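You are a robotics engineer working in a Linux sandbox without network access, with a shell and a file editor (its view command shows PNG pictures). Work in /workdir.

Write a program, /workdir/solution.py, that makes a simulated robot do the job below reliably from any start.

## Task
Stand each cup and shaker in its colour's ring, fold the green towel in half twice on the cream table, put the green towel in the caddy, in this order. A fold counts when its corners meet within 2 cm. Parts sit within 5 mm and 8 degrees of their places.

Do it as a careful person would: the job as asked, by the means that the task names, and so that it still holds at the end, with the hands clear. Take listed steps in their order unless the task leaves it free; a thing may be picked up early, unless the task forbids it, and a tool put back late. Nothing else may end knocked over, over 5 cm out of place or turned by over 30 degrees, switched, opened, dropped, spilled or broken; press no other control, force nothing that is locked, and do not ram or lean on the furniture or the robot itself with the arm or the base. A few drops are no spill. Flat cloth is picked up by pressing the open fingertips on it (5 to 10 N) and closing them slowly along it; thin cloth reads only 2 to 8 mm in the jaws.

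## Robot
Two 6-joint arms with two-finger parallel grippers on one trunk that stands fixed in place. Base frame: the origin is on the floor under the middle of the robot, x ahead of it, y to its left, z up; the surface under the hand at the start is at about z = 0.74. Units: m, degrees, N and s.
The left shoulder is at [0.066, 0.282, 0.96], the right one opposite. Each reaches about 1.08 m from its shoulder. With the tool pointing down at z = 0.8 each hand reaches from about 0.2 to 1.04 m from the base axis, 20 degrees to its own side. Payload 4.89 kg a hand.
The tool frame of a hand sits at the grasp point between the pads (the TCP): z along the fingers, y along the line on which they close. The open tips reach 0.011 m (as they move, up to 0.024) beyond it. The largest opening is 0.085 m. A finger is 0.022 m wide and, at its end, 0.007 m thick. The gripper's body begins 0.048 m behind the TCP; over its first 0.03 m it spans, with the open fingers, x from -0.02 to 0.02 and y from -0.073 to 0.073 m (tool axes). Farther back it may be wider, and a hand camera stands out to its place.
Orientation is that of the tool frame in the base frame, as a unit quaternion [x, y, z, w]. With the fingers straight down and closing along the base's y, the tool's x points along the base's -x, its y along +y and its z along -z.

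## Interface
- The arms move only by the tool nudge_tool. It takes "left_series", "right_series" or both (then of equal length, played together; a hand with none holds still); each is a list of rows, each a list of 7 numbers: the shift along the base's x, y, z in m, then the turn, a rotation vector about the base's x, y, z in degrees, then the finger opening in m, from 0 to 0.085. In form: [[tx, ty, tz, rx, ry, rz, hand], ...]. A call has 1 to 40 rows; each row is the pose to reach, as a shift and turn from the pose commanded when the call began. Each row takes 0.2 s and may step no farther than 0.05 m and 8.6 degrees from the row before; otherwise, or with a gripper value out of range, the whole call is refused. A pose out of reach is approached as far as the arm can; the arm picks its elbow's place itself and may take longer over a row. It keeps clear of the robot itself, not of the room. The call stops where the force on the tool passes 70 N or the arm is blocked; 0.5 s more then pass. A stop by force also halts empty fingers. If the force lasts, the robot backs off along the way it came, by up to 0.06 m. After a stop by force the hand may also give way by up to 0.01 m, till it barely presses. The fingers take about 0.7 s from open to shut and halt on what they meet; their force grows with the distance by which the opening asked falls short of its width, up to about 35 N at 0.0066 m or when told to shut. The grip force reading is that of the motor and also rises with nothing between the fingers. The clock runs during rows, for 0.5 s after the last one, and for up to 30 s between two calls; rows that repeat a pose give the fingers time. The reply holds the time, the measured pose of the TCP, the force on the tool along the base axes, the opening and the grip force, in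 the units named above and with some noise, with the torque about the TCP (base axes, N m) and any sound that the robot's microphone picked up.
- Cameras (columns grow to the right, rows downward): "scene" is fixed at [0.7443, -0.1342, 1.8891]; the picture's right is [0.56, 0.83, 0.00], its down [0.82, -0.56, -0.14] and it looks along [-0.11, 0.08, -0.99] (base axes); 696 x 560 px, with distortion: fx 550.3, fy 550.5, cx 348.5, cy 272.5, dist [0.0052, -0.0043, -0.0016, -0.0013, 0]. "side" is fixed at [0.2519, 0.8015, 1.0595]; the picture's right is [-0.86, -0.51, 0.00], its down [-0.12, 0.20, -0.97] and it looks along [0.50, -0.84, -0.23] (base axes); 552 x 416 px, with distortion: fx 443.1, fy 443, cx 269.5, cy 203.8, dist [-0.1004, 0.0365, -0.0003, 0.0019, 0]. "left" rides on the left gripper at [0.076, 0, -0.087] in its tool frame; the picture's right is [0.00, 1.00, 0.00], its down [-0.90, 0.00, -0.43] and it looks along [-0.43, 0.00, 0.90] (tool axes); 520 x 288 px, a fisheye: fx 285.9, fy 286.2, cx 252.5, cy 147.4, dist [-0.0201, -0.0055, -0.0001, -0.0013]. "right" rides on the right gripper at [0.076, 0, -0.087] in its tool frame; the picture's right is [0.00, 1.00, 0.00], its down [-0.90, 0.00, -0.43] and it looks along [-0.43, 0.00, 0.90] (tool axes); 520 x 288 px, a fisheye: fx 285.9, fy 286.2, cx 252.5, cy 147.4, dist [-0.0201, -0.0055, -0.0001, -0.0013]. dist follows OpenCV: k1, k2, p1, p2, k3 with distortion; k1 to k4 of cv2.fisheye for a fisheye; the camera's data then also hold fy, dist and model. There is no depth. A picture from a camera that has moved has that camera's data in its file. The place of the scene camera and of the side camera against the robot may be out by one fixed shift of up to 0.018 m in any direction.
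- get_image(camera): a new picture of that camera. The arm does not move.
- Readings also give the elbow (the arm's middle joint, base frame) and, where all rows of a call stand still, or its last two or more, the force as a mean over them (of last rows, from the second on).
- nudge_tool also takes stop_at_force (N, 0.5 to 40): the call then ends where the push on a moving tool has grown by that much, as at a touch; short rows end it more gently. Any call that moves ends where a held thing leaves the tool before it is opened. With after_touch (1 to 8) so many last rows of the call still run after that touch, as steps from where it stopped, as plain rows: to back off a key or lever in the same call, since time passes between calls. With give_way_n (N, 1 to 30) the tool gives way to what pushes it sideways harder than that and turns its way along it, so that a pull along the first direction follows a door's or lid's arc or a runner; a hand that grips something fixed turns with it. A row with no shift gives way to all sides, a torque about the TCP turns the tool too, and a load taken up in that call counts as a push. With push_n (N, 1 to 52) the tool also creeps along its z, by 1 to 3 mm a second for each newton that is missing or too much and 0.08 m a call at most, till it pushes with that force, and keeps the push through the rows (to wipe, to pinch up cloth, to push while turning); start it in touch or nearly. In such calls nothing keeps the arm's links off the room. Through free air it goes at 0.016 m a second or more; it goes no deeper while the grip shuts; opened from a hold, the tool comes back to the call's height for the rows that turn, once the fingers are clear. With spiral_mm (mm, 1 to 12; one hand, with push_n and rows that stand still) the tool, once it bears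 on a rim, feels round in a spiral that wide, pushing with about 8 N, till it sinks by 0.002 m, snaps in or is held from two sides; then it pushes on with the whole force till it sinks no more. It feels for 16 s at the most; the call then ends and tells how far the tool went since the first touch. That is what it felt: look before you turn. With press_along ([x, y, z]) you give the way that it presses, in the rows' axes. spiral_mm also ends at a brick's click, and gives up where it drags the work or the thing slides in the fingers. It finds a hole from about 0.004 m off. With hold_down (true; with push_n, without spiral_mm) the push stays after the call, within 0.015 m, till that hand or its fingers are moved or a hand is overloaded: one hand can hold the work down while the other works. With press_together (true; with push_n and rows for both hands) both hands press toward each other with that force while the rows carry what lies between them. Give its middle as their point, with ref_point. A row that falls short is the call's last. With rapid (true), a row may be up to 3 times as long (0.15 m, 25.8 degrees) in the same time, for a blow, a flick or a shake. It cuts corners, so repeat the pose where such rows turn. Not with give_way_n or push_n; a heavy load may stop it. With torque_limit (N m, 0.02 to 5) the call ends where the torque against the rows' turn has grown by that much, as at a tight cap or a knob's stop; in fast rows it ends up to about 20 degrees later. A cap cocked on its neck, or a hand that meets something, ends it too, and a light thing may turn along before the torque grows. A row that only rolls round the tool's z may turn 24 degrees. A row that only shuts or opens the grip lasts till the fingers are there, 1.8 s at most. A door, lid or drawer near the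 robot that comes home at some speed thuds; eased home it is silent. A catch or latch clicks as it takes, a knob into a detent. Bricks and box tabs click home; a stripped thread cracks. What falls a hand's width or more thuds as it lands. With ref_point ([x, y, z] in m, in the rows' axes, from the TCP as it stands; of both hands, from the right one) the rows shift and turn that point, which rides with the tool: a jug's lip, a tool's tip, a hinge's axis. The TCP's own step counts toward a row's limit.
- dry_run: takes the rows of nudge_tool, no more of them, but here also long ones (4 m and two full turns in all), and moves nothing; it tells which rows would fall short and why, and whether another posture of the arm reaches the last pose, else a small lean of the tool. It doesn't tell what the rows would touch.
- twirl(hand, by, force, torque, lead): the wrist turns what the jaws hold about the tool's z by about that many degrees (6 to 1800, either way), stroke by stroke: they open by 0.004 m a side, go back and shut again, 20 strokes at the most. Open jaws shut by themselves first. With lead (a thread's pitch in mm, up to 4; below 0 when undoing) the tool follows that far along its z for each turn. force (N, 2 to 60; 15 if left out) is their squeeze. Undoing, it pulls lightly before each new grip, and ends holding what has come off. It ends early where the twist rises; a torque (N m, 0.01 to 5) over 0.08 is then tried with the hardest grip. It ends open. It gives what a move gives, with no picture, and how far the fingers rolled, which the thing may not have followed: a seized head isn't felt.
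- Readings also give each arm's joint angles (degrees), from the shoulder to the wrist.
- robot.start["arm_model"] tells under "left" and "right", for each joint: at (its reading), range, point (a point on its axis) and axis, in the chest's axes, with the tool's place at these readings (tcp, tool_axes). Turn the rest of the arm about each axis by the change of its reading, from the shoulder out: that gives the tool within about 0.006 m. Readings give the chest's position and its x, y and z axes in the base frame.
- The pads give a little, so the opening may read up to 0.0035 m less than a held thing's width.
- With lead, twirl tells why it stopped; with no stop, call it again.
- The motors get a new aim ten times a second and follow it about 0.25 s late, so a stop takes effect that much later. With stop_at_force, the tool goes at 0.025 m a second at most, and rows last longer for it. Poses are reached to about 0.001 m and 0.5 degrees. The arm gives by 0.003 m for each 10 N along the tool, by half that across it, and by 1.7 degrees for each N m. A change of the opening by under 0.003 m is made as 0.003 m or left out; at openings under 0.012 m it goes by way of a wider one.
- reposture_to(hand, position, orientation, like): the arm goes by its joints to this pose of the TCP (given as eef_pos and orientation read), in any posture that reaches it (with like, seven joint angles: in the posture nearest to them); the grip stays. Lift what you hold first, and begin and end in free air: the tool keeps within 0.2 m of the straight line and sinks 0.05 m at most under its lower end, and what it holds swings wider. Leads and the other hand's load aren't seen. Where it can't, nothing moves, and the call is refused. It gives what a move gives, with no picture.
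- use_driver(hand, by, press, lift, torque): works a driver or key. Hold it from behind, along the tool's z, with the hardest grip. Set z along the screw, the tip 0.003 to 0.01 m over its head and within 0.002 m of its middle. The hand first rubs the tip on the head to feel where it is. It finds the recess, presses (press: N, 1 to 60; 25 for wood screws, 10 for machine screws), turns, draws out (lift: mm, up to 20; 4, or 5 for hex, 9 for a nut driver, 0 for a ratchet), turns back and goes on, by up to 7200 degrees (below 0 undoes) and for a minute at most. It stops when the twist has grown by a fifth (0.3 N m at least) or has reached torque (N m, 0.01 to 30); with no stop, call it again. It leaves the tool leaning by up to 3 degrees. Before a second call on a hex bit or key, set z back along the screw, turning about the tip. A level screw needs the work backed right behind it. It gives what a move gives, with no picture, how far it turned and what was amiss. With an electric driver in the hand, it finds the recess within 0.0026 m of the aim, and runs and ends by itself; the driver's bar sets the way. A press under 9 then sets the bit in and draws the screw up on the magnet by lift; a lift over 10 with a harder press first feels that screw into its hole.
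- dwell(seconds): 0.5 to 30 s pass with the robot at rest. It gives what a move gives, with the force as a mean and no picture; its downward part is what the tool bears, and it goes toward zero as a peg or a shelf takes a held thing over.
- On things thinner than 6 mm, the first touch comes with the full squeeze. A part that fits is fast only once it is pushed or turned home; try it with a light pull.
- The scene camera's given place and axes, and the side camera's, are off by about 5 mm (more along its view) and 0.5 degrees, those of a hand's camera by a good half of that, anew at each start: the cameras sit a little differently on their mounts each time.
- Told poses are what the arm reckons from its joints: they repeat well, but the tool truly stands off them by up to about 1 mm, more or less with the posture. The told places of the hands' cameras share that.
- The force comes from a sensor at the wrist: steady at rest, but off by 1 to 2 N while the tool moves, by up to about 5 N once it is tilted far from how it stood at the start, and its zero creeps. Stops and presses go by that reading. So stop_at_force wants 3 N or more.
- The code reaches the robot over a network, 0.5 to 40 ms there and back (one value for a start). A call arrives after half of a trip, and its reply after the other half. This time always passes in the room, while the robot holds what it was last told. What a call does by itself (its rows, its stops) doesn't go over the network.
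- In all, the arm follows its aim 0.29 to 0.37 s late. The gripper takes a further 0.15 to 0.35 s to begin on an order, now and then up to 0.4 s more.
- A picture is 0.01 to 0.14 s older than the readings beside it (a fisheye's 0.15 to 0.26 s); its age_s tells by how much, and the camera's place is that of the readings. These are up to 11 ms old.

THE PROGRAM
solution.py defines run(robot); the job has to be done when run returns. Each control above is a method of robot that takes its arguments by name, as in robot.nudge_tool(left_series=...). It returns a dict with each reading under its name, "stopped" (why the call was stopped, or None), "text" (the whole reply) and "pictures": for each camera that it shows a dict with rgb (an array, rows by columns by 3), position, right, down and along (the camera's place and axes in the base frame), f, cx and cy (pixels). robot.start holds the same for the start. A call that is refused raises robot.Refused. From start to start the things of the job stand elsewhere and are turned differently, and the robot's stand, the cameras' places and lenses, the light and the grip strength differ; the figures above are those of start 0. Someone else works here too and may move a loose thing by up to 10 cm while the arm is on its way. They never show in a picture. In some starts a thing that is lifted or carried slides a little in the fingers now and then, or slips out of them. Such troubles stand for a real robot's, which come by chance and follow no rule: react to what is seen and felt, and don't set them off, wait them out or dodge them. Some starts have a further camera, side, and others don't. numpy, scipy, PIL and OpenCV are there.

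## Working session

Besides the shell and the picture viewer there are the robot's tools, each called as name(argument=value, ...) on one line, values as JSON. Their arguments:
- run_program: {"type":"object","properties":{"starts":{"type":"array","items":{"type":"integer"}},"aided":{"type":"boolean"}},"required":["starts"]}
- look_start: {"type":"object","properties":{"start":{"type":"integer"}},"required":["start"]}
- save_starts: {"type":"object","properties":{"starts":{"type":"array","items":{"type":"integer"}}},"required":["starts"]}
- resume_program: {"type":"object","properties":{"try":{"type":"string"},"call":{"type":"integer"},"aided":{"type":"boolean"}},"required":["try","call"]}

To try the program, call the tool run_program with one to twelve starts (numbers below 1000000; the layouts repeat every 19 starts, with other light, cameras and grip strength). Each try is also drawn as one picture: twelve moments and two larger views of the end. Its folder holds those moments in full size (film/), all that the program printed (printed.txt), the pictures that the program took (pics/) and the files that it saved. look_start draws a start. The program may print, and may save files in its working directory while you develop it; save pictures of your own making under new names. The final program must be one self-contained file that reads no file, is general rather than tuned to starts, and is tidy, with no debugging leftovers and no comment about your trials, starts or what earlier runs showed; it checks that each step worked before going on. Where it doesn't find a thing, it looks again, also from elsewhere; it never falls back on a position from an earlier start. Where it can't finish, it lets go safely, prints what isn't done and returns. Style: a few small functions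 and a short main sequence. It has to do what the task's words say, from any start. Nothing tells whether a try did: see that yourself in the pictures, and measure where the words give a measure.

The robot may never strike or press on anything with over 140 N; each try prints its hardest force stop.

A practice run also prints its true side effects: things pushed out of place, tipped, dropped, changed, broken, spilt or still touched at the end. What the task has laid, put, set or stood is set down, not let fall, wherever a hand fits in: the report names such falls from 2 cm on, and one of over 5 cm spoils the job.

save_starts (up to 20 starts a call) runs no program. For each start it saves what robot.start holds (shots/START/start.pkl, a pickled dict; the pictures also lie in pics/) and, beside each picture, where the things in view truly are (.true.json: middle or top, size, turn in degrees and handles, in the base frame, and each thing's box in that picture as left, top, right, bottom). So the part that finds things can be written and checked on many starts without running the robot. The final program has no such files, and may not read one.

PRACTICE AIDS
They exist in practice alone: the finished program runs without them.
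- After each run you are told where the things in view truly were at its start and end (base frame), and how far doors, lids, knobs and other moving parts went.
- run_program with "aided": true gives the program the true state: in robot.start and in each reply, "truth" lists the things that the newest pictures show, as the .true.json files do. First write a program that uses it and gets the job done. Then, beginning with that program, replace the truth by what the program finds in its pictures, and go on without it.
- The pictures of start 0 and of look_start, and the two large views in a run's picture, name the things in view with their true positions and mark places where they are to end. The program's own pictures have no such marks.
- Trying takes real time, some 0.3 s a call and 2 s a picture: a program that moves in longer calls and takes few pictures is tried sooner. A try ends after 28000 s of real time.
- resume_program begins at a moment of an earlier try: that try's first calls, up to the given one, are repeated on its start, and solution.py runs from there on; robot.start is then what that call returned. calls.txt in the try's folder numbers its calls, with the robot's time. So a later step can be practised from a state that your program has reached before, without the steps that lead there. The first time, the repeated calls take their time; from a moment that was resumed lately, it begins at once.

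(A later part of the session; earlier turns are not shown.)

```bash
cd /workdir; cat src/vision.py src/pieces.py
```

```text
# ---------------------------------------------------------------- cameras

def project(picture, points):
    """Pixels (column, row) of points in the base frame; far outside the picture if behind it."""
    d = np.asarray(points, float) - picture["position"]
    x, y, z = (d @ np.asarray(picture[axis], float) for axis in ("right", "down", "along"))
    k = [*picture.get("dist", ()), 0, 0, 0, 0, 0]
    if picture.get("model") == "fisheye":
        r = np.maximum(np.hypot(x, y), 1e-9)
        t = np.arctan2(r, z)
        s = t * (1 + t**2 * (k[0] + t**2 * (k[1] + t**2 * (k[2] + t**2 * k[3])))) / r
        u, v, seen = x * s, y * s, t < 1.3
    else:
        x, y = x / np.maximum(z, 1e-6), y / np.maximum(z, 1e-6)
        r2 = np.minimum(x * x + y * y, 2.0)
        s = 1 + r2 * (k[0] + r2 * (k[1] + r2 * k[4]))
        u = x * s + 2 * k[2] * x * y + k[3] * (r2 + 2 * x * x)
        v = y * s + k[2] * (r2 + 2 * y * y) + 2 * k[3] * x * y
        seen = r2 < 2.0
    pixels = np.stack([picture["cx"] + picture["f"] * u,
                       picture["cy"] + picture.get("fy", picture["f"]) * v], axis=-1)
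    return np.where(seen[..., None], pixels, -1e4)


def sample(image, pixels, outside=0):
    """The image's values at these pixels."""
    flat = np.asarray(pixels, np.float32).reshape(-1, 2)
    padded = np.zeros((-(-len(flat) // 1024) * 1024, 2), np.float32)
    padded[:len(flat)] = flat
    out = cv2.remap(image, padded.reshape(-1, 1024, 2), None, cv2.INTER_LINEAR,
                    borderMode=cv2.BORDER_CONSTANT, borderValue=(outside,) * 4)
    return out.reshape(len(padded), -1)[:len(flat)].reshape(np.shape(pixels)[:-1] + image.shape[2:])


class Grid:
    """A level raster over the table; its rows run along x and its columns along y."""

    def __init__(self, centre, half, cell):
        self.cell = cell
        count = np.round(2 * np.broadcast_to(half, 2) / cell).astype(int) + 1
        self.origin = np.asarray(centre, float)[:2] - (count - 1) * cell / 2
        self.xy = self.origin + np.moveaxis(np.indices(count), 0, -1) * cell

    def view(self, picture, image, z, outside=0):
        return sample(image, project(picture, at_height(self.xy, z)), outside)

    def read(self, raster, xy, outside=0):
        return sample(raster.astype(np.float32), ((np.asarray(xy) - self.origin) / self.cell)[..., ::-1], outside)


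def log_colour(rgb):
    """Red against green, blue against green and lightness, as logarithms."""
    r, g, b = np.moveaxis(np.log(np.asarray(rgb, np.float32) + 4), -1, 0)
    return np.stack([r - g, b - g, (r + g + b) / 3], axis=-1)


def ramp(x, zero, one):
    return np.clip((x - zero) / (one - zero), 0, 1)


def table_colours(pictures, table):
    """How the bare cream table looks to each camera; it serves as the white balance."""
    grid = Grid(table, TABLE_HALF - 0.03, 0.008)

    def usual(camera, where):
        rgb = grid.view(pictures[camera], pictures[camera]["rgb"], TABLE_Z)
        seen = log_colour(rgb[where & (rgb.min(axis=-1) > 45) & (rgb.max(axis=-1) < 254)])
        if len(seen) < 20:
            return np.array([0.11, -0.2, 5.4])
        few = seen[::len(seen) // 300 + 1]
        alike = norm((few[:, None] - few) * (1, 1, 0.15)) < 0.05
        return np.median(few[alike[np.argmax(alike.sum(axis=1))]], axis=0)

    above = log_colour(grid.view(pictures["scene"], pictures["scene"]["rgb"], TABLE_Z))
    bare = ndimage.binary_erosion(norm((above - usual("scene", True)) * (1, 1, 0.15)) < 0.12, iterations=2)
    return {camera: usual(camera, bare) for camera in ("scene", *HANDS)}


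CREAM = np.array([0.05, -0.12, 0.0])
WOOD = np.array([0.16, -0.27])
HUES = {"red": (-3, 12, 0.25), "orange": (-40, 19, 0.4), "yellow": (-77, 12, 0.4),
        "green": (-140, 26, 0.3), "blue": (132, 28, 0.2), "purple": (76, 30, 0.14)}


class View:
    """A picture with its colours balanced, its edges marked and the robot's fingers blanked out."""

    def __init__(self, picture, white, hands=()):
        self.picture = picture
        rgb = picture["rgb"].astype(np.float32)
        self.colour = (log_colour(cv2.GaussianBlur(rgb, (0, 0), 0.8)) - white + CREAM).astype(np.float32)
        self.clear = np.ones(rgb.shape[:2], np.float32)
        self.clear = self.without([block for q in hands for block in finger_blocks(q)]).clear
        smooth = cv2.GaussianBlur(rgb, (0, 0), 0.9)
        dx, dy = (cv2.Sobel(smooth, -1, *order) / 8 for order in ((1, 0), (0, 1)))
        power = dot(dx, dx) + dot(dy, dy)
        scale = np.sqrt(power + 1e-6) * (2 * cv2.GaussianBlur(np.sqrt(power), (0, 0), 3) + 3)
        self.edges = np.dstack([dot(dx, dx) - dot(dy, dy), 2 * dot(dx, dy)]) * (self.clear / scale)[..., None]
        self.soft_edges = 2 * cv2.GaussianBlur(self.edges, (0, 0), 2.0)
        self.likenesses = {}

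    def without(self, blocks):
        """The view with these convex blocks of points blanked out."""
        view = copy(self)
        view.clear, view.likenesses = self.clear.copy(), {}
        for block in blocks:
            pixels = project(self.picture, block)
            if (pixels[:, 0] > -1e3).sum() > 2:
                outline = cv2.convexHull(np.round(pixels[pixels[:, 0] > -1e3]).astype(np.int32))
                cv2.fillConvexPoly(view.clear, outline, 0)
                cv2.polylines(view.clear, [outline], True, 0, 4)
        return view

    def likeness(self, name):
        """From 0 to 1, how much each pixel has the named colour."""
        if name not in self.likenesses:
            strength, light = norm(self.colour[..., :2]), self.colour[..., 2]
            greener, bluer = (dot(self.colour[..., :2] - CREAM[:2], heading(a)) for a in (-158, 112))
            if name == "white":
                like = ramp(norm(self.colour[..., :2] - CREAM[:2] / 2), 0.28, 0.14) * ramp(light, -1.4, -0.9)
            elif name == "outlined":
                edges = self.edges * (ramp(norm(self.edges), 0.2, 0.35) * self.clear)[..., None]
                like = cv2.GaussianBlur(norm(edges), (0, 0), 14) - norm(cv2.GaussianBlur(edges, (0, 0), 14))
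            elif name == "paint":
                like = cv2.GaussianBlur(ramp(norm(self.colour[..., :2] - WOOD), 0.1, 0.35), (0, 0), 1.5)
            elif name == "wood":
                like = ramp(norm(self.colour[..., :2] - WOOD), 0.16, 0.08)
            elif name == "board":
                like = ramp(greener, 0.1, 0.2) * ramp(bluer, 0.09, 0.13) * ramp(bluer, 0.3, 0.24)
            elif name == "towel":
                like = ramp(greener, 0.1, 0.3) * ramp(bluer, 0.13, 0.08) * ramp(bluer, -0.3, -0.2)
            elif name == "black":
                like = ramp(strength, 0.32, 0.2) * ramp(light, -0.7, -1.1)
            else:
                hue, spread, least = HUES[name]
                like = ramp(abs(wrap(bearing(self.colour) - hue)), 1.5 * spread, 0.7 * spread)
                like *= ramp(strength, least, least + 0.16)
            self.likenesses[name] = like.astype(np.float32)
        return self.likenesses[name]


def finger_blocks(q):
    """Corner points of convex blocks that cover both fingers of a hand."""
    half, tip = q[6] / 2, tip_reach(q[6])
    sections = [(0.012, half, half + 0.009, tip + 0.001), (0.012, half, half + 0.016, tip - 0.036),
                (0.017, half - 0.002, half + 0.028, tip - 0.044), (0.021, 0.0, 0.075, -0.08)]
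    return [q[:3] + rotation(q).apply([(sx * x, side * y, z) for x, *ys, z in pair for y in ys for sx in (-1, 1)])
            for side in (-1, 1) for pair in zip(sections, sections[1:])]


def normals_of(curves):
    """Unit normals of curves of pixels that run along the second last axis."""
    return across(unit(np.gradient(curves, axis=-2)))


def edge_strength(view, pixels, normals, soft=False):
    x, y = normals[..., 0], normals[..., 1]
    return dot(sample(view.soft_edges if soft else view.edges, pixels), np.stack([x * x - y * y, 2 * x * y], axis=-1))


def align(outlines, views, spread, reaches, strength=edge_strength):
    """Fits a model to the edges in the views, from its parameters at zero, which may vary by about spread.

    outlines(parameters, view) gives curves of pixels and which of their points can be seen.
    Returns the parameters and the share of those points that lie on an edge.
    """
    x, spread = np.zeros(len(spread)), np.asarray(spread, float)
    for reach in reaches:
        found, steps = [], np.arange(-reach, reach + 0.1, 0.25)
        for view in views:
            curves, shown = outlines(x * spread, view)
            shown = shown & (sample(view.clear, curves) > 0.9)
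            points, normals = curves[shown], normals_of(curves)[shown]
            if shown.any():
                profile = strength(view, points[:, None] + steps[:, None] * normals[:, None], normals[:, None])
                peak = np.argmax(profile * (1 - 0.4 * (steps / reach) ** 2), axis=1)
                near = np.maximum(profile, 0) ** 4 * (abs(steps - steps[peak, None]) < 1.1) + 1e-12
                offset = (near @ steps) / near.sum(axis=1)
                weight = ramp(profile.max(axis=1), 0.12, 0.4)
                found.append((view, shown, points + offset[:, None] * normals, normals, weight))
        if not found:
            return x * spread, 0.0

        def misses(x):
            return np.concatenate([dot(outlines(x * spread, view)[0][shown] - points, normals)
                                   for view, shown, points, normals, _ in found])

        weights = np.concatenate([f[-1] for f in found])
        slopes = np.column_stack([misses(x + 0.01 * e) - misses(x) for e in np.eye(len(x))]) / 0.01
        miss, change = misses(x), np.zeros(len(x))
        for soft in reach * np.array([1.0, 0.6, 0.4, 0.3, 0.3]):
            w = 0.5 * weights / (1 + ((miss + slopes @ change) / soft) ** 2)
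            change = -np.linalg.solve(slopes.T @ (w[:, None] * slopes) + np.eye(len(x)), slopes.T @ (w * miss) + x)
        x = x + change
    return x * spread, float(np.mean(weights * (abs(misses(x)) < 1.3)))


AXES = ("right", "down", "along")


def mounted(picture, q, mount):
    """The picture with its camera placed by the hand's pose and the mount (place and axes in the tool frame)."""
    place, *axes = rotation(q).apply(mount)
    return dict(picture, position=q[:3] + place, **dict(zip(AXES, axes)))


def find_mount(pictures, poses):
    """How a hand's camera truly sits, from where its pictures show the open pads."""
    told = rotation(poses[0]).inv().apply([pictures[0]["position"] - poses[0][:3], *(pictures[0][a] for a in AXES)])
    half, tip = FULL_OPEN / 2, tip_reach(FULL_OPEN) - 0.0007
    corners = np.array([(-0.0102, half + 0.0003, tip - 0.03), (-0.0102, half, tip),
                        (0.0102, half, tip), (0.0102, half + 0.007, tip)])
    pad = np.linspace(corners[:-1], corners[1:], 18, axis=1)[:, 2:-2]
    pads = DOWN.apply(np.concatenate([pad, pad * (1, -1, 1)]).reshape(-1, 3)).reshape(6, -1, 3)

    def mount(x):
        return np.vstack([told[0] + x[:3], Rot.from_rotvec(x[3:]).apply(told[1:])])

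    def outlines(x, view):
        return project(mounted(view.picture, pose((0, 0), 0), mount(x)), pads), np.ones(pads.shape[:2], bool)

    views = [View(picture, np.zeros(3)) for picture in pictures]
    error, quality = max((align(outlines, views, [0.003] * 6, (reach, 0.7 * reach, 6, 4, 2, 2)) for reach in (22, 14, 8)),
                         key=lambda fit: fit[1])
    return mount(error) if quality > 0.7 else told


def find_table(picture):
    """The middle of the table, from the steps in brightness at its four edges."""
    grid = Grid((0.65, 0.0), (0.7, 1.0), 0.004)
    top = grid.view(picture, np.log(picture["rgb"].astype(np.float32).mean(axis=2) + 10), TABLE_Z, np.nan)
    centre = []
    for axis, half in enumerate(TABLE_HALF):
        lines = np.moveaxis(top, axis, 0)
        rise = np.nan_to_num(np.clip(lines[2:] - lines[:-2], -0.2, 0.2)).sum(axis=1)
        span = round(2 * half / grid.cell)
        centre.append(grid.origin[axis] + (np.argmax(rise[:-span] - rise[span:]) + 1) * grid.cell + half)
    return np.array(centre)


# ---------------------------------------------------------------- cups and shakers

PROFILES = {"cup": np.array([[-0.035, 0.0273], [0.035, 0.0282]]),
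            "shaker": np.array([[-0.036, 0.016], [0.0251, 0.0158], [0.0321, 0.0157], [0.036, 0.0126]])}
BOARD_Z = 0.748


@dataclass(frozen=True, eq=False)
class Piece:
    """A cup or shaker with its axis from foot to top and its foot sunk that far in a ring; centre and axis may be arrays of guesses."""
    colour: str
    kind: str
    centre: np.ndarray = None
    axis: np.ndarray = None
    sunk: float = 0.0

    @property
    def name(self):
        return f"{self.colour} {self.kind}"

    @property
    def profile(self):
        """Its circles: how far along the axis from the centre, and their radii."""
        return np.maximum(PROFILES[self.kind], PROFILES[self.kind][0] + (self.sunk, -1))

    @property
    def radius(self):
        return self.profile[:, 1].max()

    @property
    def tilt(self):
        return np.degrees(np.arccos(np.clip(self.axis[2], -1, 1)))

    def resting(self, xy, axis=UP, floor=TABLE_Z):
        """The piece with that axis and its lowest point on the floor."""
        along, radius = self.profile.T
        drop = (norm(axis[..., None, :2]) * radius - axis[..., 2:] * along).max(axis=-1)
        return replace(self, centre=at_height(xy, floor + drop), axis=axis)

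    def settled(self):
        """The fitted pose made upright or level, and set on the table, where it nearly is."""
        axis = {0: UP, 6: self.lying(bearing(self.axis)), 12: -UP}.get(round(self.tilt / 15), self.axis)
        floor = self.centre[2] - self.resting(self.centre, axis, 0.0).centre[2]
        return self.resting(self.centre, axis, floor if floor > TABLE_Z + 0.002 else TABLE_Z)

    def lying(self, direction):
        """Its axis when it lies on its side."""
        rise, widening = self.profile[1] - self.profile[0]
        return unit(at_height(heading(direction), widening / rise))

    def frame(self):
        side = unit(np.cross(UP, self.axis) + (0, 1e-6, 0))
        return Rot.from_matrix(np.column_stack([np.cross(side, self.axis), side, self.axis]))

    def moved(self, shift, turn=(0.0, 0.0, 0.0)):
        return replace(self, centre=self.centre + shift, axis=Rot.from_rotvec(turn).apply(self.axis))

    def cloud(self):
        along, angle = np.meshgrid(np.linspace(*self.profile[[0, -1], 0], 12), np.arange(0, 360, 15))
        rings = np.interp(along, *self.profile.T)[..., None] * heading(angle)
        return self.centre + self.frame().apply(at_height(rings, along).reshape(-1, 3))

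    def seen_from(self, view):
        """The camera's height along the axis and distance from it, and the axes toward and across it."""
        to_camera = view.picture["position"] - self.centre
        height = dot(to_camera, self.axis)[..., None]
        out = to_camera - height * self.axis
        return height, norm(out)[..., None] + 1e-6, unit(out), np.cross(self.axis, unit(out))

    def pixels(self, view, local):
        """Pixels of points given as (toward the camera, across, along the axis)."""
        axes = np.stack([*self.seen_from(view)[2:], self.axis], axis=-2)
        return project(view.picture, self.centre[..., None, None, :] + local @ axes[..., None, :, :])

    def outlines(self, view, count=28):
        """Its circles and its two sides as curves of pixels, and which of their points face the camera."""
        height, distance = self.seen_from(view)[:2]
        along, radius = self.profile.T
        around = heading((np.arange(count) + 0.5) * 360 / count)
        limit = (radius[:-1] + (height - along[:-1]) * np.diff(radius) / np.diff(along)) / distance
        limits = np.concatenate([np.where(height < along[0], -2, 2), limit, np.where(height > along[-1], -2, 2)], axis=-1)
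        circles = at_height(radius[:, None, None] * around, along[:, None])
        t = np.linspace(0.05, 0.95, count)
        turn = heading(np.degrees(np.arccos(np.clip(limit[..., :1], -1, 1))) * [-1, 1])[..., None, :]
        sides = at_height(np.interp(t, (0, 1), radius[:2])[:, None] * turn, np.interp(t, (0, 1), along[:2]))
        curves = np.concatenate([np.broadcast_to(circles, sides.shape[:-3] + circles.shape), sides], axis=-3)
        shown = around[:, 0] > np.minimum(limits[..., :-1], limits[..., 1:])[..., None]
        shown[..., 0, :] &= not self.sunk
        has_sides = np.broadcast_to(abs(limit[..., :1, None]) < 0.8, sides.shape[:-1])
        return self.pixels(view, curves), np.concatenate([shown, has_sides], axis=-2)

    def colour_match(self, views):
        """From 0 to 1, how well the colours inside its outline agree with the views."""
        along, side = np.meshgrid(np.linspace(self.sunk - 0.028, 0.028, 6), np.array([-0.6, 0, 0.6]) * self.profile[0, 1])
        sums = 0
        for view in views:
            height, distance = (v[..., None] for v in self.seen_from(view)[:2])
            pixels = self.pixels(view, np.stack([0 * along, side, along], axis=-1))
            surface = along + (height - along) * np.minimum(self.radius / distance, 1)
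            capped = (surface > self.profile[1, 0]) & (self.kind == "shaker")
            clear, like = sample(view.clear, pixels), sample(view.likeness(self.colour), pixels)
            metal = np.maximum(sample(view.likeness("white"), pixels), 0.6 * (1 - like))
            sums = sums + np.sum([like * clear * ~capped, clear * ~capped, metal * clear * capped, clear * capped], axis=(-1, -2))
        return (sums[0] + 0.6) / (sums[1] + 2) * (0.5 + 0.5 * (sums[2] + 1) / (sums[3] + 1))

    def edge_match(self, views, soft=False):
        """About 0 to 1, how well its circles and both its sides follow edges in the views."""
        total = length = 0
        for view in views:
            curves, shown = self.outlines(view, 14 if soft else 28)
            steps = np.gradient(curves, axis=-2)
            weight = shown * sample(view.clear, curves) * np.minimum(norm(steps), 20)
            total = total + (edge_strength(view, curves, across(unit(steps)), soft) * weight).sum(axis=-1)
            length = length + weight.sum(axis=-1)
        parts = np.maximum(total, 0) / (length + 8)
        return (parts ** 0.5 * length).sum(axis=-1) ** 2 / (length.sum(axis=-1) + 40) ** 2

    def match(self, views, soft=False):
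        return self.edge_match(views, soft) * np.sqrt(0.02 + self.colour_match(views))

    def fitted(self, views, shift, turn, reaches=(6, 4, 2, 2)):
        """The piece moved onto the edges in the views, by about these rows of shifts and turns."""
        def place(x):
            return self.moved(x[:len(shift)] @ shift, x[len(shift):] @ turn)
        return place(align(lambda x, view: place(x).outlines(view), views, np.ones(len(shift) + len(turn)), reaches)[0])


PIECES = ([Piece(colour, "cup") for colour in ("red", "yellow", "blue", "orange")]
          + [Piece(colour, "shaker") for colour in ("purple", "green", "black", "white")])


def overhead(grid, views, image, z):
    """The mean over the views of image(view), as seen from above at height z."""
    total, clear = (sum(grid.view(view.picture, f(view), z) for view in views) for f in (image, lambda view: view.clear))
    return total / (clear + 0.1)


def disc(radius):
    return cv2.getStructuringElement(cv2.MORPH_ELLIPSE, (2 * round(radius) + 1,) * 2)


def towel_mask(grid, views, z):
    """Where the towel is: the largest green patch, with its stripes filled in."""
    green = (overhead(grid, views, lambda view: view.likeness("towel") * view.clear, z) > 0.4).astype(np.uint8)
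    labels, count = ndimage.label(cv2.morphologyEx(green, cv2.MORPH_CLOSE, disc(0.012 / grid.cell)))
    areas = np.bincount(labels.ravel(), minlength=2)[1:] * grid.cell ** 2
    return ndimage.binary_fill_holes(labels == np.argmax(areas) + 1) & (areas.max() > 0.008)


def likely_spots(cue, views, grid, area, count):
    """Places within the area where that cue stands out."""
    like = overhead(grid, views, lambda view: view.likeness(cue) * view.clear, TABLE_Z + 0.028)
    blob = (ndimage.gaussian_filter(like, 2.5) - 0.6 * ndimage.gaussian_filter(like, 7)) * area
    peaks = (blob == ndimage.maximum_filter(blob, 7)) & (blob > max(0.004, 0.15 * blob.max()))
    return list(grid.xy[peaks][np.argsort(-blob[peaks])[:count]])


def rough_poses(piece, views, spot):
    """The best few of many standing, leaning and lying poses near that spot, with their scores."""
    axes = np.vstack([UP, unit(at_height(heading(np.arange(0, 360, 45)), 3.7)), piece.lying(np.arange(0, 360, 15))])
    offsets = Grid((0, 0), 0.021, 0.006).xy.reshape(-1, 2)
    a, o, floor = (v.ravel() for v in np.meshgrid(range(len(axes)), range(len(offsets)), (0.003, 0.028)))
    guess = piece.resting(spot + offsets[o], axes[a], TABLE_Z + floor)
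    likely = np.argsort(-guess.colour_match(views) - (a == 0) + 0.1 * (floor > 0.01))[:2400 if piece.colour == "white" else 900]
    guess = replace(guess, centre=guess.centre[likely], axis=guess.axis[likely])
    score = guess.match(views, soft=True)
    for bonus in ((a[likely] == 0), 0, 0):
        i = np.argmax(score + bonus)
        yield score[i], replace(guess, centre=guess.centre[i], axis=guess.axis[i])
        score[(guess.axis @ guess.axis[i] > 0.98) & (norm(guess.centre - guess.centre[i]) < 0.012)] = -1


def refitted(piece, views):
    """The score and pose of the piece moved onto the edges in the views; a leaning one may turn out upright."""
    shifts, turns = 0.005 * np.eye(3), 0.08 * np.eye(3)
    if piece.sunk:
        fit = piece.fitted(views, 0.2 * shifts, 0 * turns, (4, 3, 2))
        return fit.match(views), piece
    fits = [(0.9, piece.fitted(views, shifts, turns))]
    if piece.tilt < 25:
        fits.append((0.95, replace(piece, axis=UP).fitted(views, shifts, 0 * turns)))
        fits += [(1.0, piece.resting(piece.centre, UP, floor).fitted(views, shifts * (1, 1, 0.05), 0 * turns, (9, 6, 4, 2, 2)))
                 for floor in (TABLE_Z, BOARD_Z)]
    score, best = max(((weight * fit.match(views), fit) for weight, fit in fits), key=lambda found: found[0])
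    return score, best.settled()


def seen_at(piece, views, others):
    """The score and pose of the piece near where it is expected, in those parts of the views that the others do not hide."""
    def ahead(view):
        distance = norm(piece.centre - view.picture["position"])
        return [other.cloud() for other in others if norm(other.centre - view.picture["position"]) < distance]
    return refitted(piece, [view.without(ahead(view)) for view in views])


def find_piece(piece, views, grid, others):
    """The score and pose of the piece's best fit to the views on that grid."""
    views = [view.without([other.cloud() for other in others]) for view in views]
    towel = towel_mask(grid, views, TABLE_Z + 0.015)
    cue = "outlined" if piece.colour == "white" else piece.colour
    spots = likely_spots(cue, views, grid, ~towel, 4) + likely_spots(cue, views, grid, towel, 3)
    spots += likely_spots("outlined", views, grid, ~towel, 8)[4 * (cue == "outlined"):] * (piece.kind == "shaker")

    def ranked(found):
        crowded = any(norm(found[1].centre - other.centre) < 0.028 for other in others)
        on_towel = piece.colour in ("green", "white", "black") and grid.read(towel, found[1].centre[:2]) > 0.5
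        return found[0] * (0.0 if crowded else 0.65 if on_towel else 1.0)

    rough = sorted((found for spot in spots for found in rough_poses(piece, views, spot)), key=ranked, reverse=True)
    again = [found for _, guess in rough[:4] for found in rough_poses(piece, views, guess.centre[:2])]
    fits = [refitted(guess, views) for _, guess in rough[:4] + sorted(again, key=ranked, reverse=True)[:5]]
    fits += [refitted(replace(fit, axis=fit.axis * (-1, -1, 1)), views) for _, fit in fits if fit.tilt > 60]
    return max([(0.0, piece)] + [(ranked(found), found[1]) for found in fits], key=lambda found: found[0])
```

```bash
cd /workdir; cat src/caddy.py src/move.py src/plan.py src/cloth.py
```

```text
# ---------------------------------------------------------------- the caddy

CADDY_HALF = np.array([0.18, 0.155])
CADDY_FLOOR, PLATE_Z, CADDY_TOP = 0.746, 0.77, 0.776
COMPARTMENT = np.array([-0.062, 0.0])
RINGS = np.array([(x, y) for x in (0.1398, 0.0757) for y in (0.105, 0.035, -0.035, -0.105)])
RING_KINDS = ["cup"] * 4 + ["shaker"] * 4
RING_INNER, RING_OUTER = np.repeat([0.029, 0.0175], 4), np.repeat([0.0344, 0.0224], 4)


@dataclass(frozen=True, eq=False)
class Caddy:
    """The caddy's place; its own x runs from the compartment to the plate with the rings."""
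    centre: np.ndarray
    yaw: float

    def world(self, xy):
        return self.centre + turned(xy, self.yaw)

    def circles(self, radii):
        return at_height(self.world(RINGS[:, None] + radii[:, None, None] * heading(np.arange(0, 361, 10))), PLATE_Z)

    def cloud(self):
        xy = Grid((0, 0), CADDY_HALF, 0.005).xy.reshape(-1, 2)
        wall = (abs(xy) > CADDY_HALF - 0.007).any(axis=1)
        return at_height(self.world(xy), np.where(wall, CADDY_TOP, PLATE_Z))[wall | (xy[:, 0] > 0.048)]

    def fitted(self, views):
        """The caddy moved onto the rings in the views, and the share of their rims that agree."""
        def place(x):
            return Caddy(self.centre + x[:2], self.yaw + x[2])

        def outlines(x, view, radii):
            curves = project(view.picture, np.concatenate([place(x).circles(r) for r in radii]))
            return curves, np.ones(curves.shape[:2], bool)

        rough = align(lambda x, view: outlines(x, view, [(RING_INNER + RING_OUTER) / 2]), views, (0.004, 0.004, 1.0),
                      (9, 6, 4), lambda view, pixels, _: sample(view.likeness("paint"), pixels))[0]
        fine, agreement = align(lambda x, view: outlines(rough + x, view, [RING_OUTER]), views, (0.002, 0.002, 0.5), (3, 2, 2))
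        return place(rough + fine), agreement

    def ring_numbers(self, view):
        """Which ring has the colour of each piece."""
        colours = np.median(sample(view.colour, project(view.picture, self.circles((RING_INNER + RING_OUTER) / 2))), axis=1)
        strength, light = norm(colours[:, :2]), colours[:, 2]
        misfits = [abs(wrap(bearing(colours) - HUES[p.colour][0])) / 90 - strength if p.colour in HUES
                   else strength + (light if p.colour == "black" else -light) for p in PIECES]
        other_kind = np.array([[p.kind != kind for kind in RING_KINDS] for p in PIECES])
        return dict(zip((p.name for p in PIECES), linear_sum_assignment(np.array(misfits) + 100 * other_kind)[1]))


def find_caddy(views, grid, yaws):
    """The best place on the grid for a wooden box with painted rings."""
    wood = overhead(grid, views, lambda view: view.likeness("wood") * view.clear, PLATE_Z)
    paint = overhead(grid, views, lambda view: view.likeness("paint") * view.clear, PLATE_Z)
    paint = cv2.morphologyEx(paint, cv2.MORPH_TOPHAT, disc(0.036 / grid.cell))
    around, found = Grid((0, 0), 0.28, grid.cell).xy, []
    for yaw in yaws:
        xy = turned(around, -yaw)
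        off_ring = abs(norm(xy[:, :, None] - RINGS) - (RING_INNER + RING_OUTER) / 2).min(axis=-1)
        beyond = (abs(xy) - CADDY_HALF).max(axis=-1)
        box, rings = (beyond < 0) - 0.5 * (beyond < 0.03), 8.0 * (off_ring < 0.004)
        score = sum(cv2.filter2D(image, -1, template, borderType=cv2.BORDER_CONSTANT) for image, template in ((wood, box), (paint, rings)))
        found.append((score.max(), Caddy(grid.xy.reshape(-1, 2)[np.argmax(score)], yaw)))
    return max(found, key=lambda f: f[0])[1]


# ---------------------------------------------------------------- getting about

TRAVEL_Z = 0.905


def over(q):
    return raised(q, np.maximum(TRAVEL_Z - q[..., 2], 0))


def route(start, goal, table):
    """Up, away from the walls, across and down."""
    def inside(q):
        xy = np.minimum(np.maximum(q[:2], table + (-1, 0.19 - TABLE_HALF[1])), table + (TABLE_HALF[0] - 0.17, 1))
        return shifted(q, xy - q[:2])
    if abs(goal[5] - start[5]) < 10 and norm(goal[:2] - start[:2]) < 0.05:
        return [goal]
    return [over(start), inside(over(start)), inside(over(goal)), over(goal), goal]


LEANS = np.array([(0, 0)] + [tilt * heading(a) for tilt in range(5, 70, 5) for a in range(0, 360, 15)])


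def eased(hand, q, table, clouds=()):
    """The pose with as much more lean as the arm needs to reach it and to keep off the walls."""
    poses = np.tile(q, (len(LEANS), 1))
    poses[:, 3:5] += LEANS
    return poses[np.argmin(risk(hand, poses, table, clouds) + 0.012 * norm(LEANS) + IMPOSSIBLE * (norm(poses[:, 3:5]) > 66))]


def rest_pose(hand, table):
    return pose((0.42, table[1] + {"left": 0.48, "right": -0.32}[hand]), 1.0)


def view_pose(hand, target, distance, yaw, table):
    """A safe pose from which the hand's camera has the target in the clear part of its picture."""
    leans = [(0, 0)] + [tilt * heading(a) for tilt in (10, 20, 30, 40) for a in range(0, 360, 30)]
    poses = np.array([pose(target, 0, yaw, FULL_OPEN, lean) for lean in leans])
    poses[:, :3] = target + rotation(poses).apply([0.15 * distance - 0.01, 0, -distance])
    poses[:, 5] = facing(hand, target) + np.clip(wrap(yaw - facing(hand, target)), -145, 145)
    cost = risk(hand, poses, table) + 0.01 * norm(poses[:, 3:5])
    return poses[np.argmin(cost)] if cost.min() < IMPOSSIBLE else None


# ---------------------------------------------------------------- planning grasps

PITCHES = np.arange(-120, 121, 7.5)
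SPINS = np.arange(0, 360, 15)


def hover(q):
    """Where the hand waits before a grasp, with the piece in view."""
    return shifted(q, 0.085 * unit(UP - rotation(q).apply(UP)))


def grasps(hand, piece, slack, table, clouds, shunned=()):
    """For each pitch of the tool against the piece's axis: the best pose round that axis and its cost."""
    angles = np.stack(np.meshgrid(SPINS, PITCHES), axis=-1).reshape(-1, 2)
    turns = piece.frame() * Rot.from_euler("ZY", angles, degrees=True) * DOWN
    width = 2 * piece.radius
    spots = piece.centre + 0.009 * piece.axis - (tip_reach(width) - 0.008) * turns.apply(UP)
    poses = pose_of(spots, turns, min(width + slack, FULL_OPEN), facing(hand, piece.centre))
    cost = np.full(len(poses), 10 * IMPOSSIBLE)
    fit = norm(poses[:, 3:5]) < 61
    q = poses[fit]
    stages = (q, opened(q, width), raised(q, 0.03), (q + hover(q)) / 2, hover(q), over(q), over(hover(q)))
    if fit.any():
        cost[fit] = np.max([risk(hand, stage, table, clouds) for stage in stages], axis=0)
        cost[fit] += (norm(q[:, 3:5]) / 110) ** 2 + (abs(q[:, 5] - facing(hand, piece.centre)) / 500) ** 2
    for failed in shunned:
        cost += 0.3 * (norm(poses[:, :3] - failed[:3]) < 0.02) * ((turns * rotation(failed).inv()).magnitude() < 0.5)
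    best = np.arange(len(PITCHES)) * len(SPINS) + cost.reshape(len(PITCHES), -1).argmin(axis=1)
    return poses[best], cost[best]


# ---------------------------------------------------------------- seeing the towel

LONG, SHORT = 0.472, 0.333
DIAGONAL = np.hypot(LONG, SHORT)


def filled(green):
    return cv2.morphologyEx(green.astype(np.uint8), cv2.MORPH_CLOSE, disc(6))


class Outline:
    """The towel's shape on the table, as all the views together leave it."""

    def __init__(self, views, table, least=0.002):
        self.grid = grid = Grid(table, TABLE_HALF + 0.02, 0.002)
        clear, like = (np.array([grid.view(v.picture, image(v), TABLE_Z + 0.002) for v in views])
                       for image in (lambda v: v.clear, lambda v: v.likeness("towel")))
        hidden = clear < 0.99
        nearest = np.argmin([norm(grid.xy - v.picture["position"][:2]) for v in views] + 9 * hidden, axis=0)
        self.green = np.take_along_axis(like * ~hidden, nearest[None], axis=0)[0]
        patches = filled(self.green > 0.5)
        for green, unknown in zip(like, hidden):
            patches &= cv2.dilate(filled((green > 0.3) | unknown), disc(2))
        contours = cv2.findContours(patches, cv2.RETR_EXTERNAL, cv2.CHAIN_APPROX_NONE)[0]
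        if not contours or max(map(cv2.contourArea, contours)) * grid.cell ** 2 < least:
            raise Mishap("the towel is not in view")
        contour = max(contours, key=cv2.contourArea)
        self.mask = cv2.drawContours(np.zeros_like(patches), [contour], -1, 1, -1)
        self.rim = grid.xy[contour[:, 0, 1], contour[:, 0, 0]]
        self.points = grid.xy[self.mask > 0]
        self.area = len(self.points) * grid.cell ** 2
        self.centre = self.points.mean(axis=0)

    def inward(self, tip):
        return unit(self.points[norm(self.points - tip) < 0.045].mean(axis=0) - tip)

    def squareness(self, tip):
        """Up to 1, how much that tip looks like a corner of the towel that lies flat and free."""
        around = Grid((0, 0), 0.04, 0.002).xy.reshape(-1, 2)
        around = around[norm(around) < 0.04]
        inside = unit(around) @ self.inward(tip) > np.sqrt(0.5)
        spots = tip + around - 0.003 * self.inward(tip)
        return np.where(inside, self.grid.read(self.green, spots), -self.grid.read(self.mask, spots)).sum() / inside.sum()

    def tips(self):
        """The points that stick out, those most like a free corner first."""
        tips = np.unique(self.rim[np.argmax(heading(np.arange(0, 360, 10)) @ self.rim.T, axis=1)], axis=0)
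        return sorted(tips, key=lambda tip: -self.squareness(tip) - 2 * norm(tip - self.centre))

    def stripe_bearing(self, xy):
        """Which way, from -90 to 90, the stripes run around that point."""
        gx, gy = np.gradient(cv2.GaussianBlur(self.green, (0, 0), 1.0)) * cv2.erode(self.mask, disc(3))
        near = norm(self.grid.xy - xy) < 0.07
        return bearing([(gy * gy - gx * gx)[near].sum(), -2 * (gx * gy)[near].sum()]) / 2

    def corners(self):
        """Where its four straight sides meet, counterclockwise and starting with a longer side."""
        body = self.grid.xy[cv2.morphologyEx(self.mask, cv2.MORPH_OPEN, disc(14)) > 0]
        box = cv2.boxPoints(cv2.minAreaRect((body if len(body) else self.rim).astype(np.float32))).astype(float)
        box = np.roll(box, int(norm(box[1] - box[0]) < norm(box[2] - box[1])), axis=0)
        normals, levels = [], []
        for a, b in zip(box, np.roll(box, -1, axis=0)):
            along, inside = (self.rim - a) @ unit(b - a), (self.rim - a) @ across(unit(b - a))
            side = self.rim[(abs(inside - 0.02) < 0.03) & (abs(along - norm(b - a) / 2) < 0.38 * norm(b - a))]
            line = cv2.fitLine(1000 * (side if len(side) > 9 else np.array([a, b])), cv2.DIST_L1, 0, 0.01, 0.01).ravel()
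            normals.append(across(line[:2]))
            levels.append(normals[-1] @ line[2:] / 1000 - np.sign(normals[-1] @ (self.centre - a)) * self.grid.cell / 2)
        return np.array([np.linalg.lstsq([normals[i - 1], normals[i]], [levels[i - 1], levels[i]])[0] for i in range(4)], float)

    def flaws(self, long, short):
        """How much is missing at each corner, and by how much each side differs from that of such a rectangle."""
        corners = self.corners()
        return cKDTree(self.points).query(corners)[0], norm(np.roll(corners, -1, axis=0) - corners) - (long, short, long, short)

    def near_corners(self):
        """The corners, left and right, of the end that faces the robot."""
        return {h: self.rim[np.argmax(self.rim @ heading(180 - 45 * SIDE[h]))] for h in HANDS}

    def long_sides(self):
        """The longer sides, left and right, each as its near and its far corner."""
        sides = sorted(self.corners().reshape(2, 2, 2), key=lambda side: -side[:, 1].sum())
        return {h: side[np.argsort(side[:, 0])] for h, side in zip(HANDS, sides)}


def reach_along_edge(view, spot, inward, ahead):
    """How far the towel lies on the table behind that spot of its edge, and how far ahead of it."""
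    steps = np.arange(-1.0, 1.0, 0.004)[:, None] * ahead
    points = at_height(spot + steps[:, None] + np.arange(0.012, 0.04, 0.003)[:, None] * inward, TABLE_Z + 0.003)
    green = np.quantile(sample(view.likeness("towel") * view.clear, project(view.picture, points)), 0.7, axis=1) > 0.5
    return norm(steps[green][[0, -1]]) if green.any() else np.zeros(2)
```

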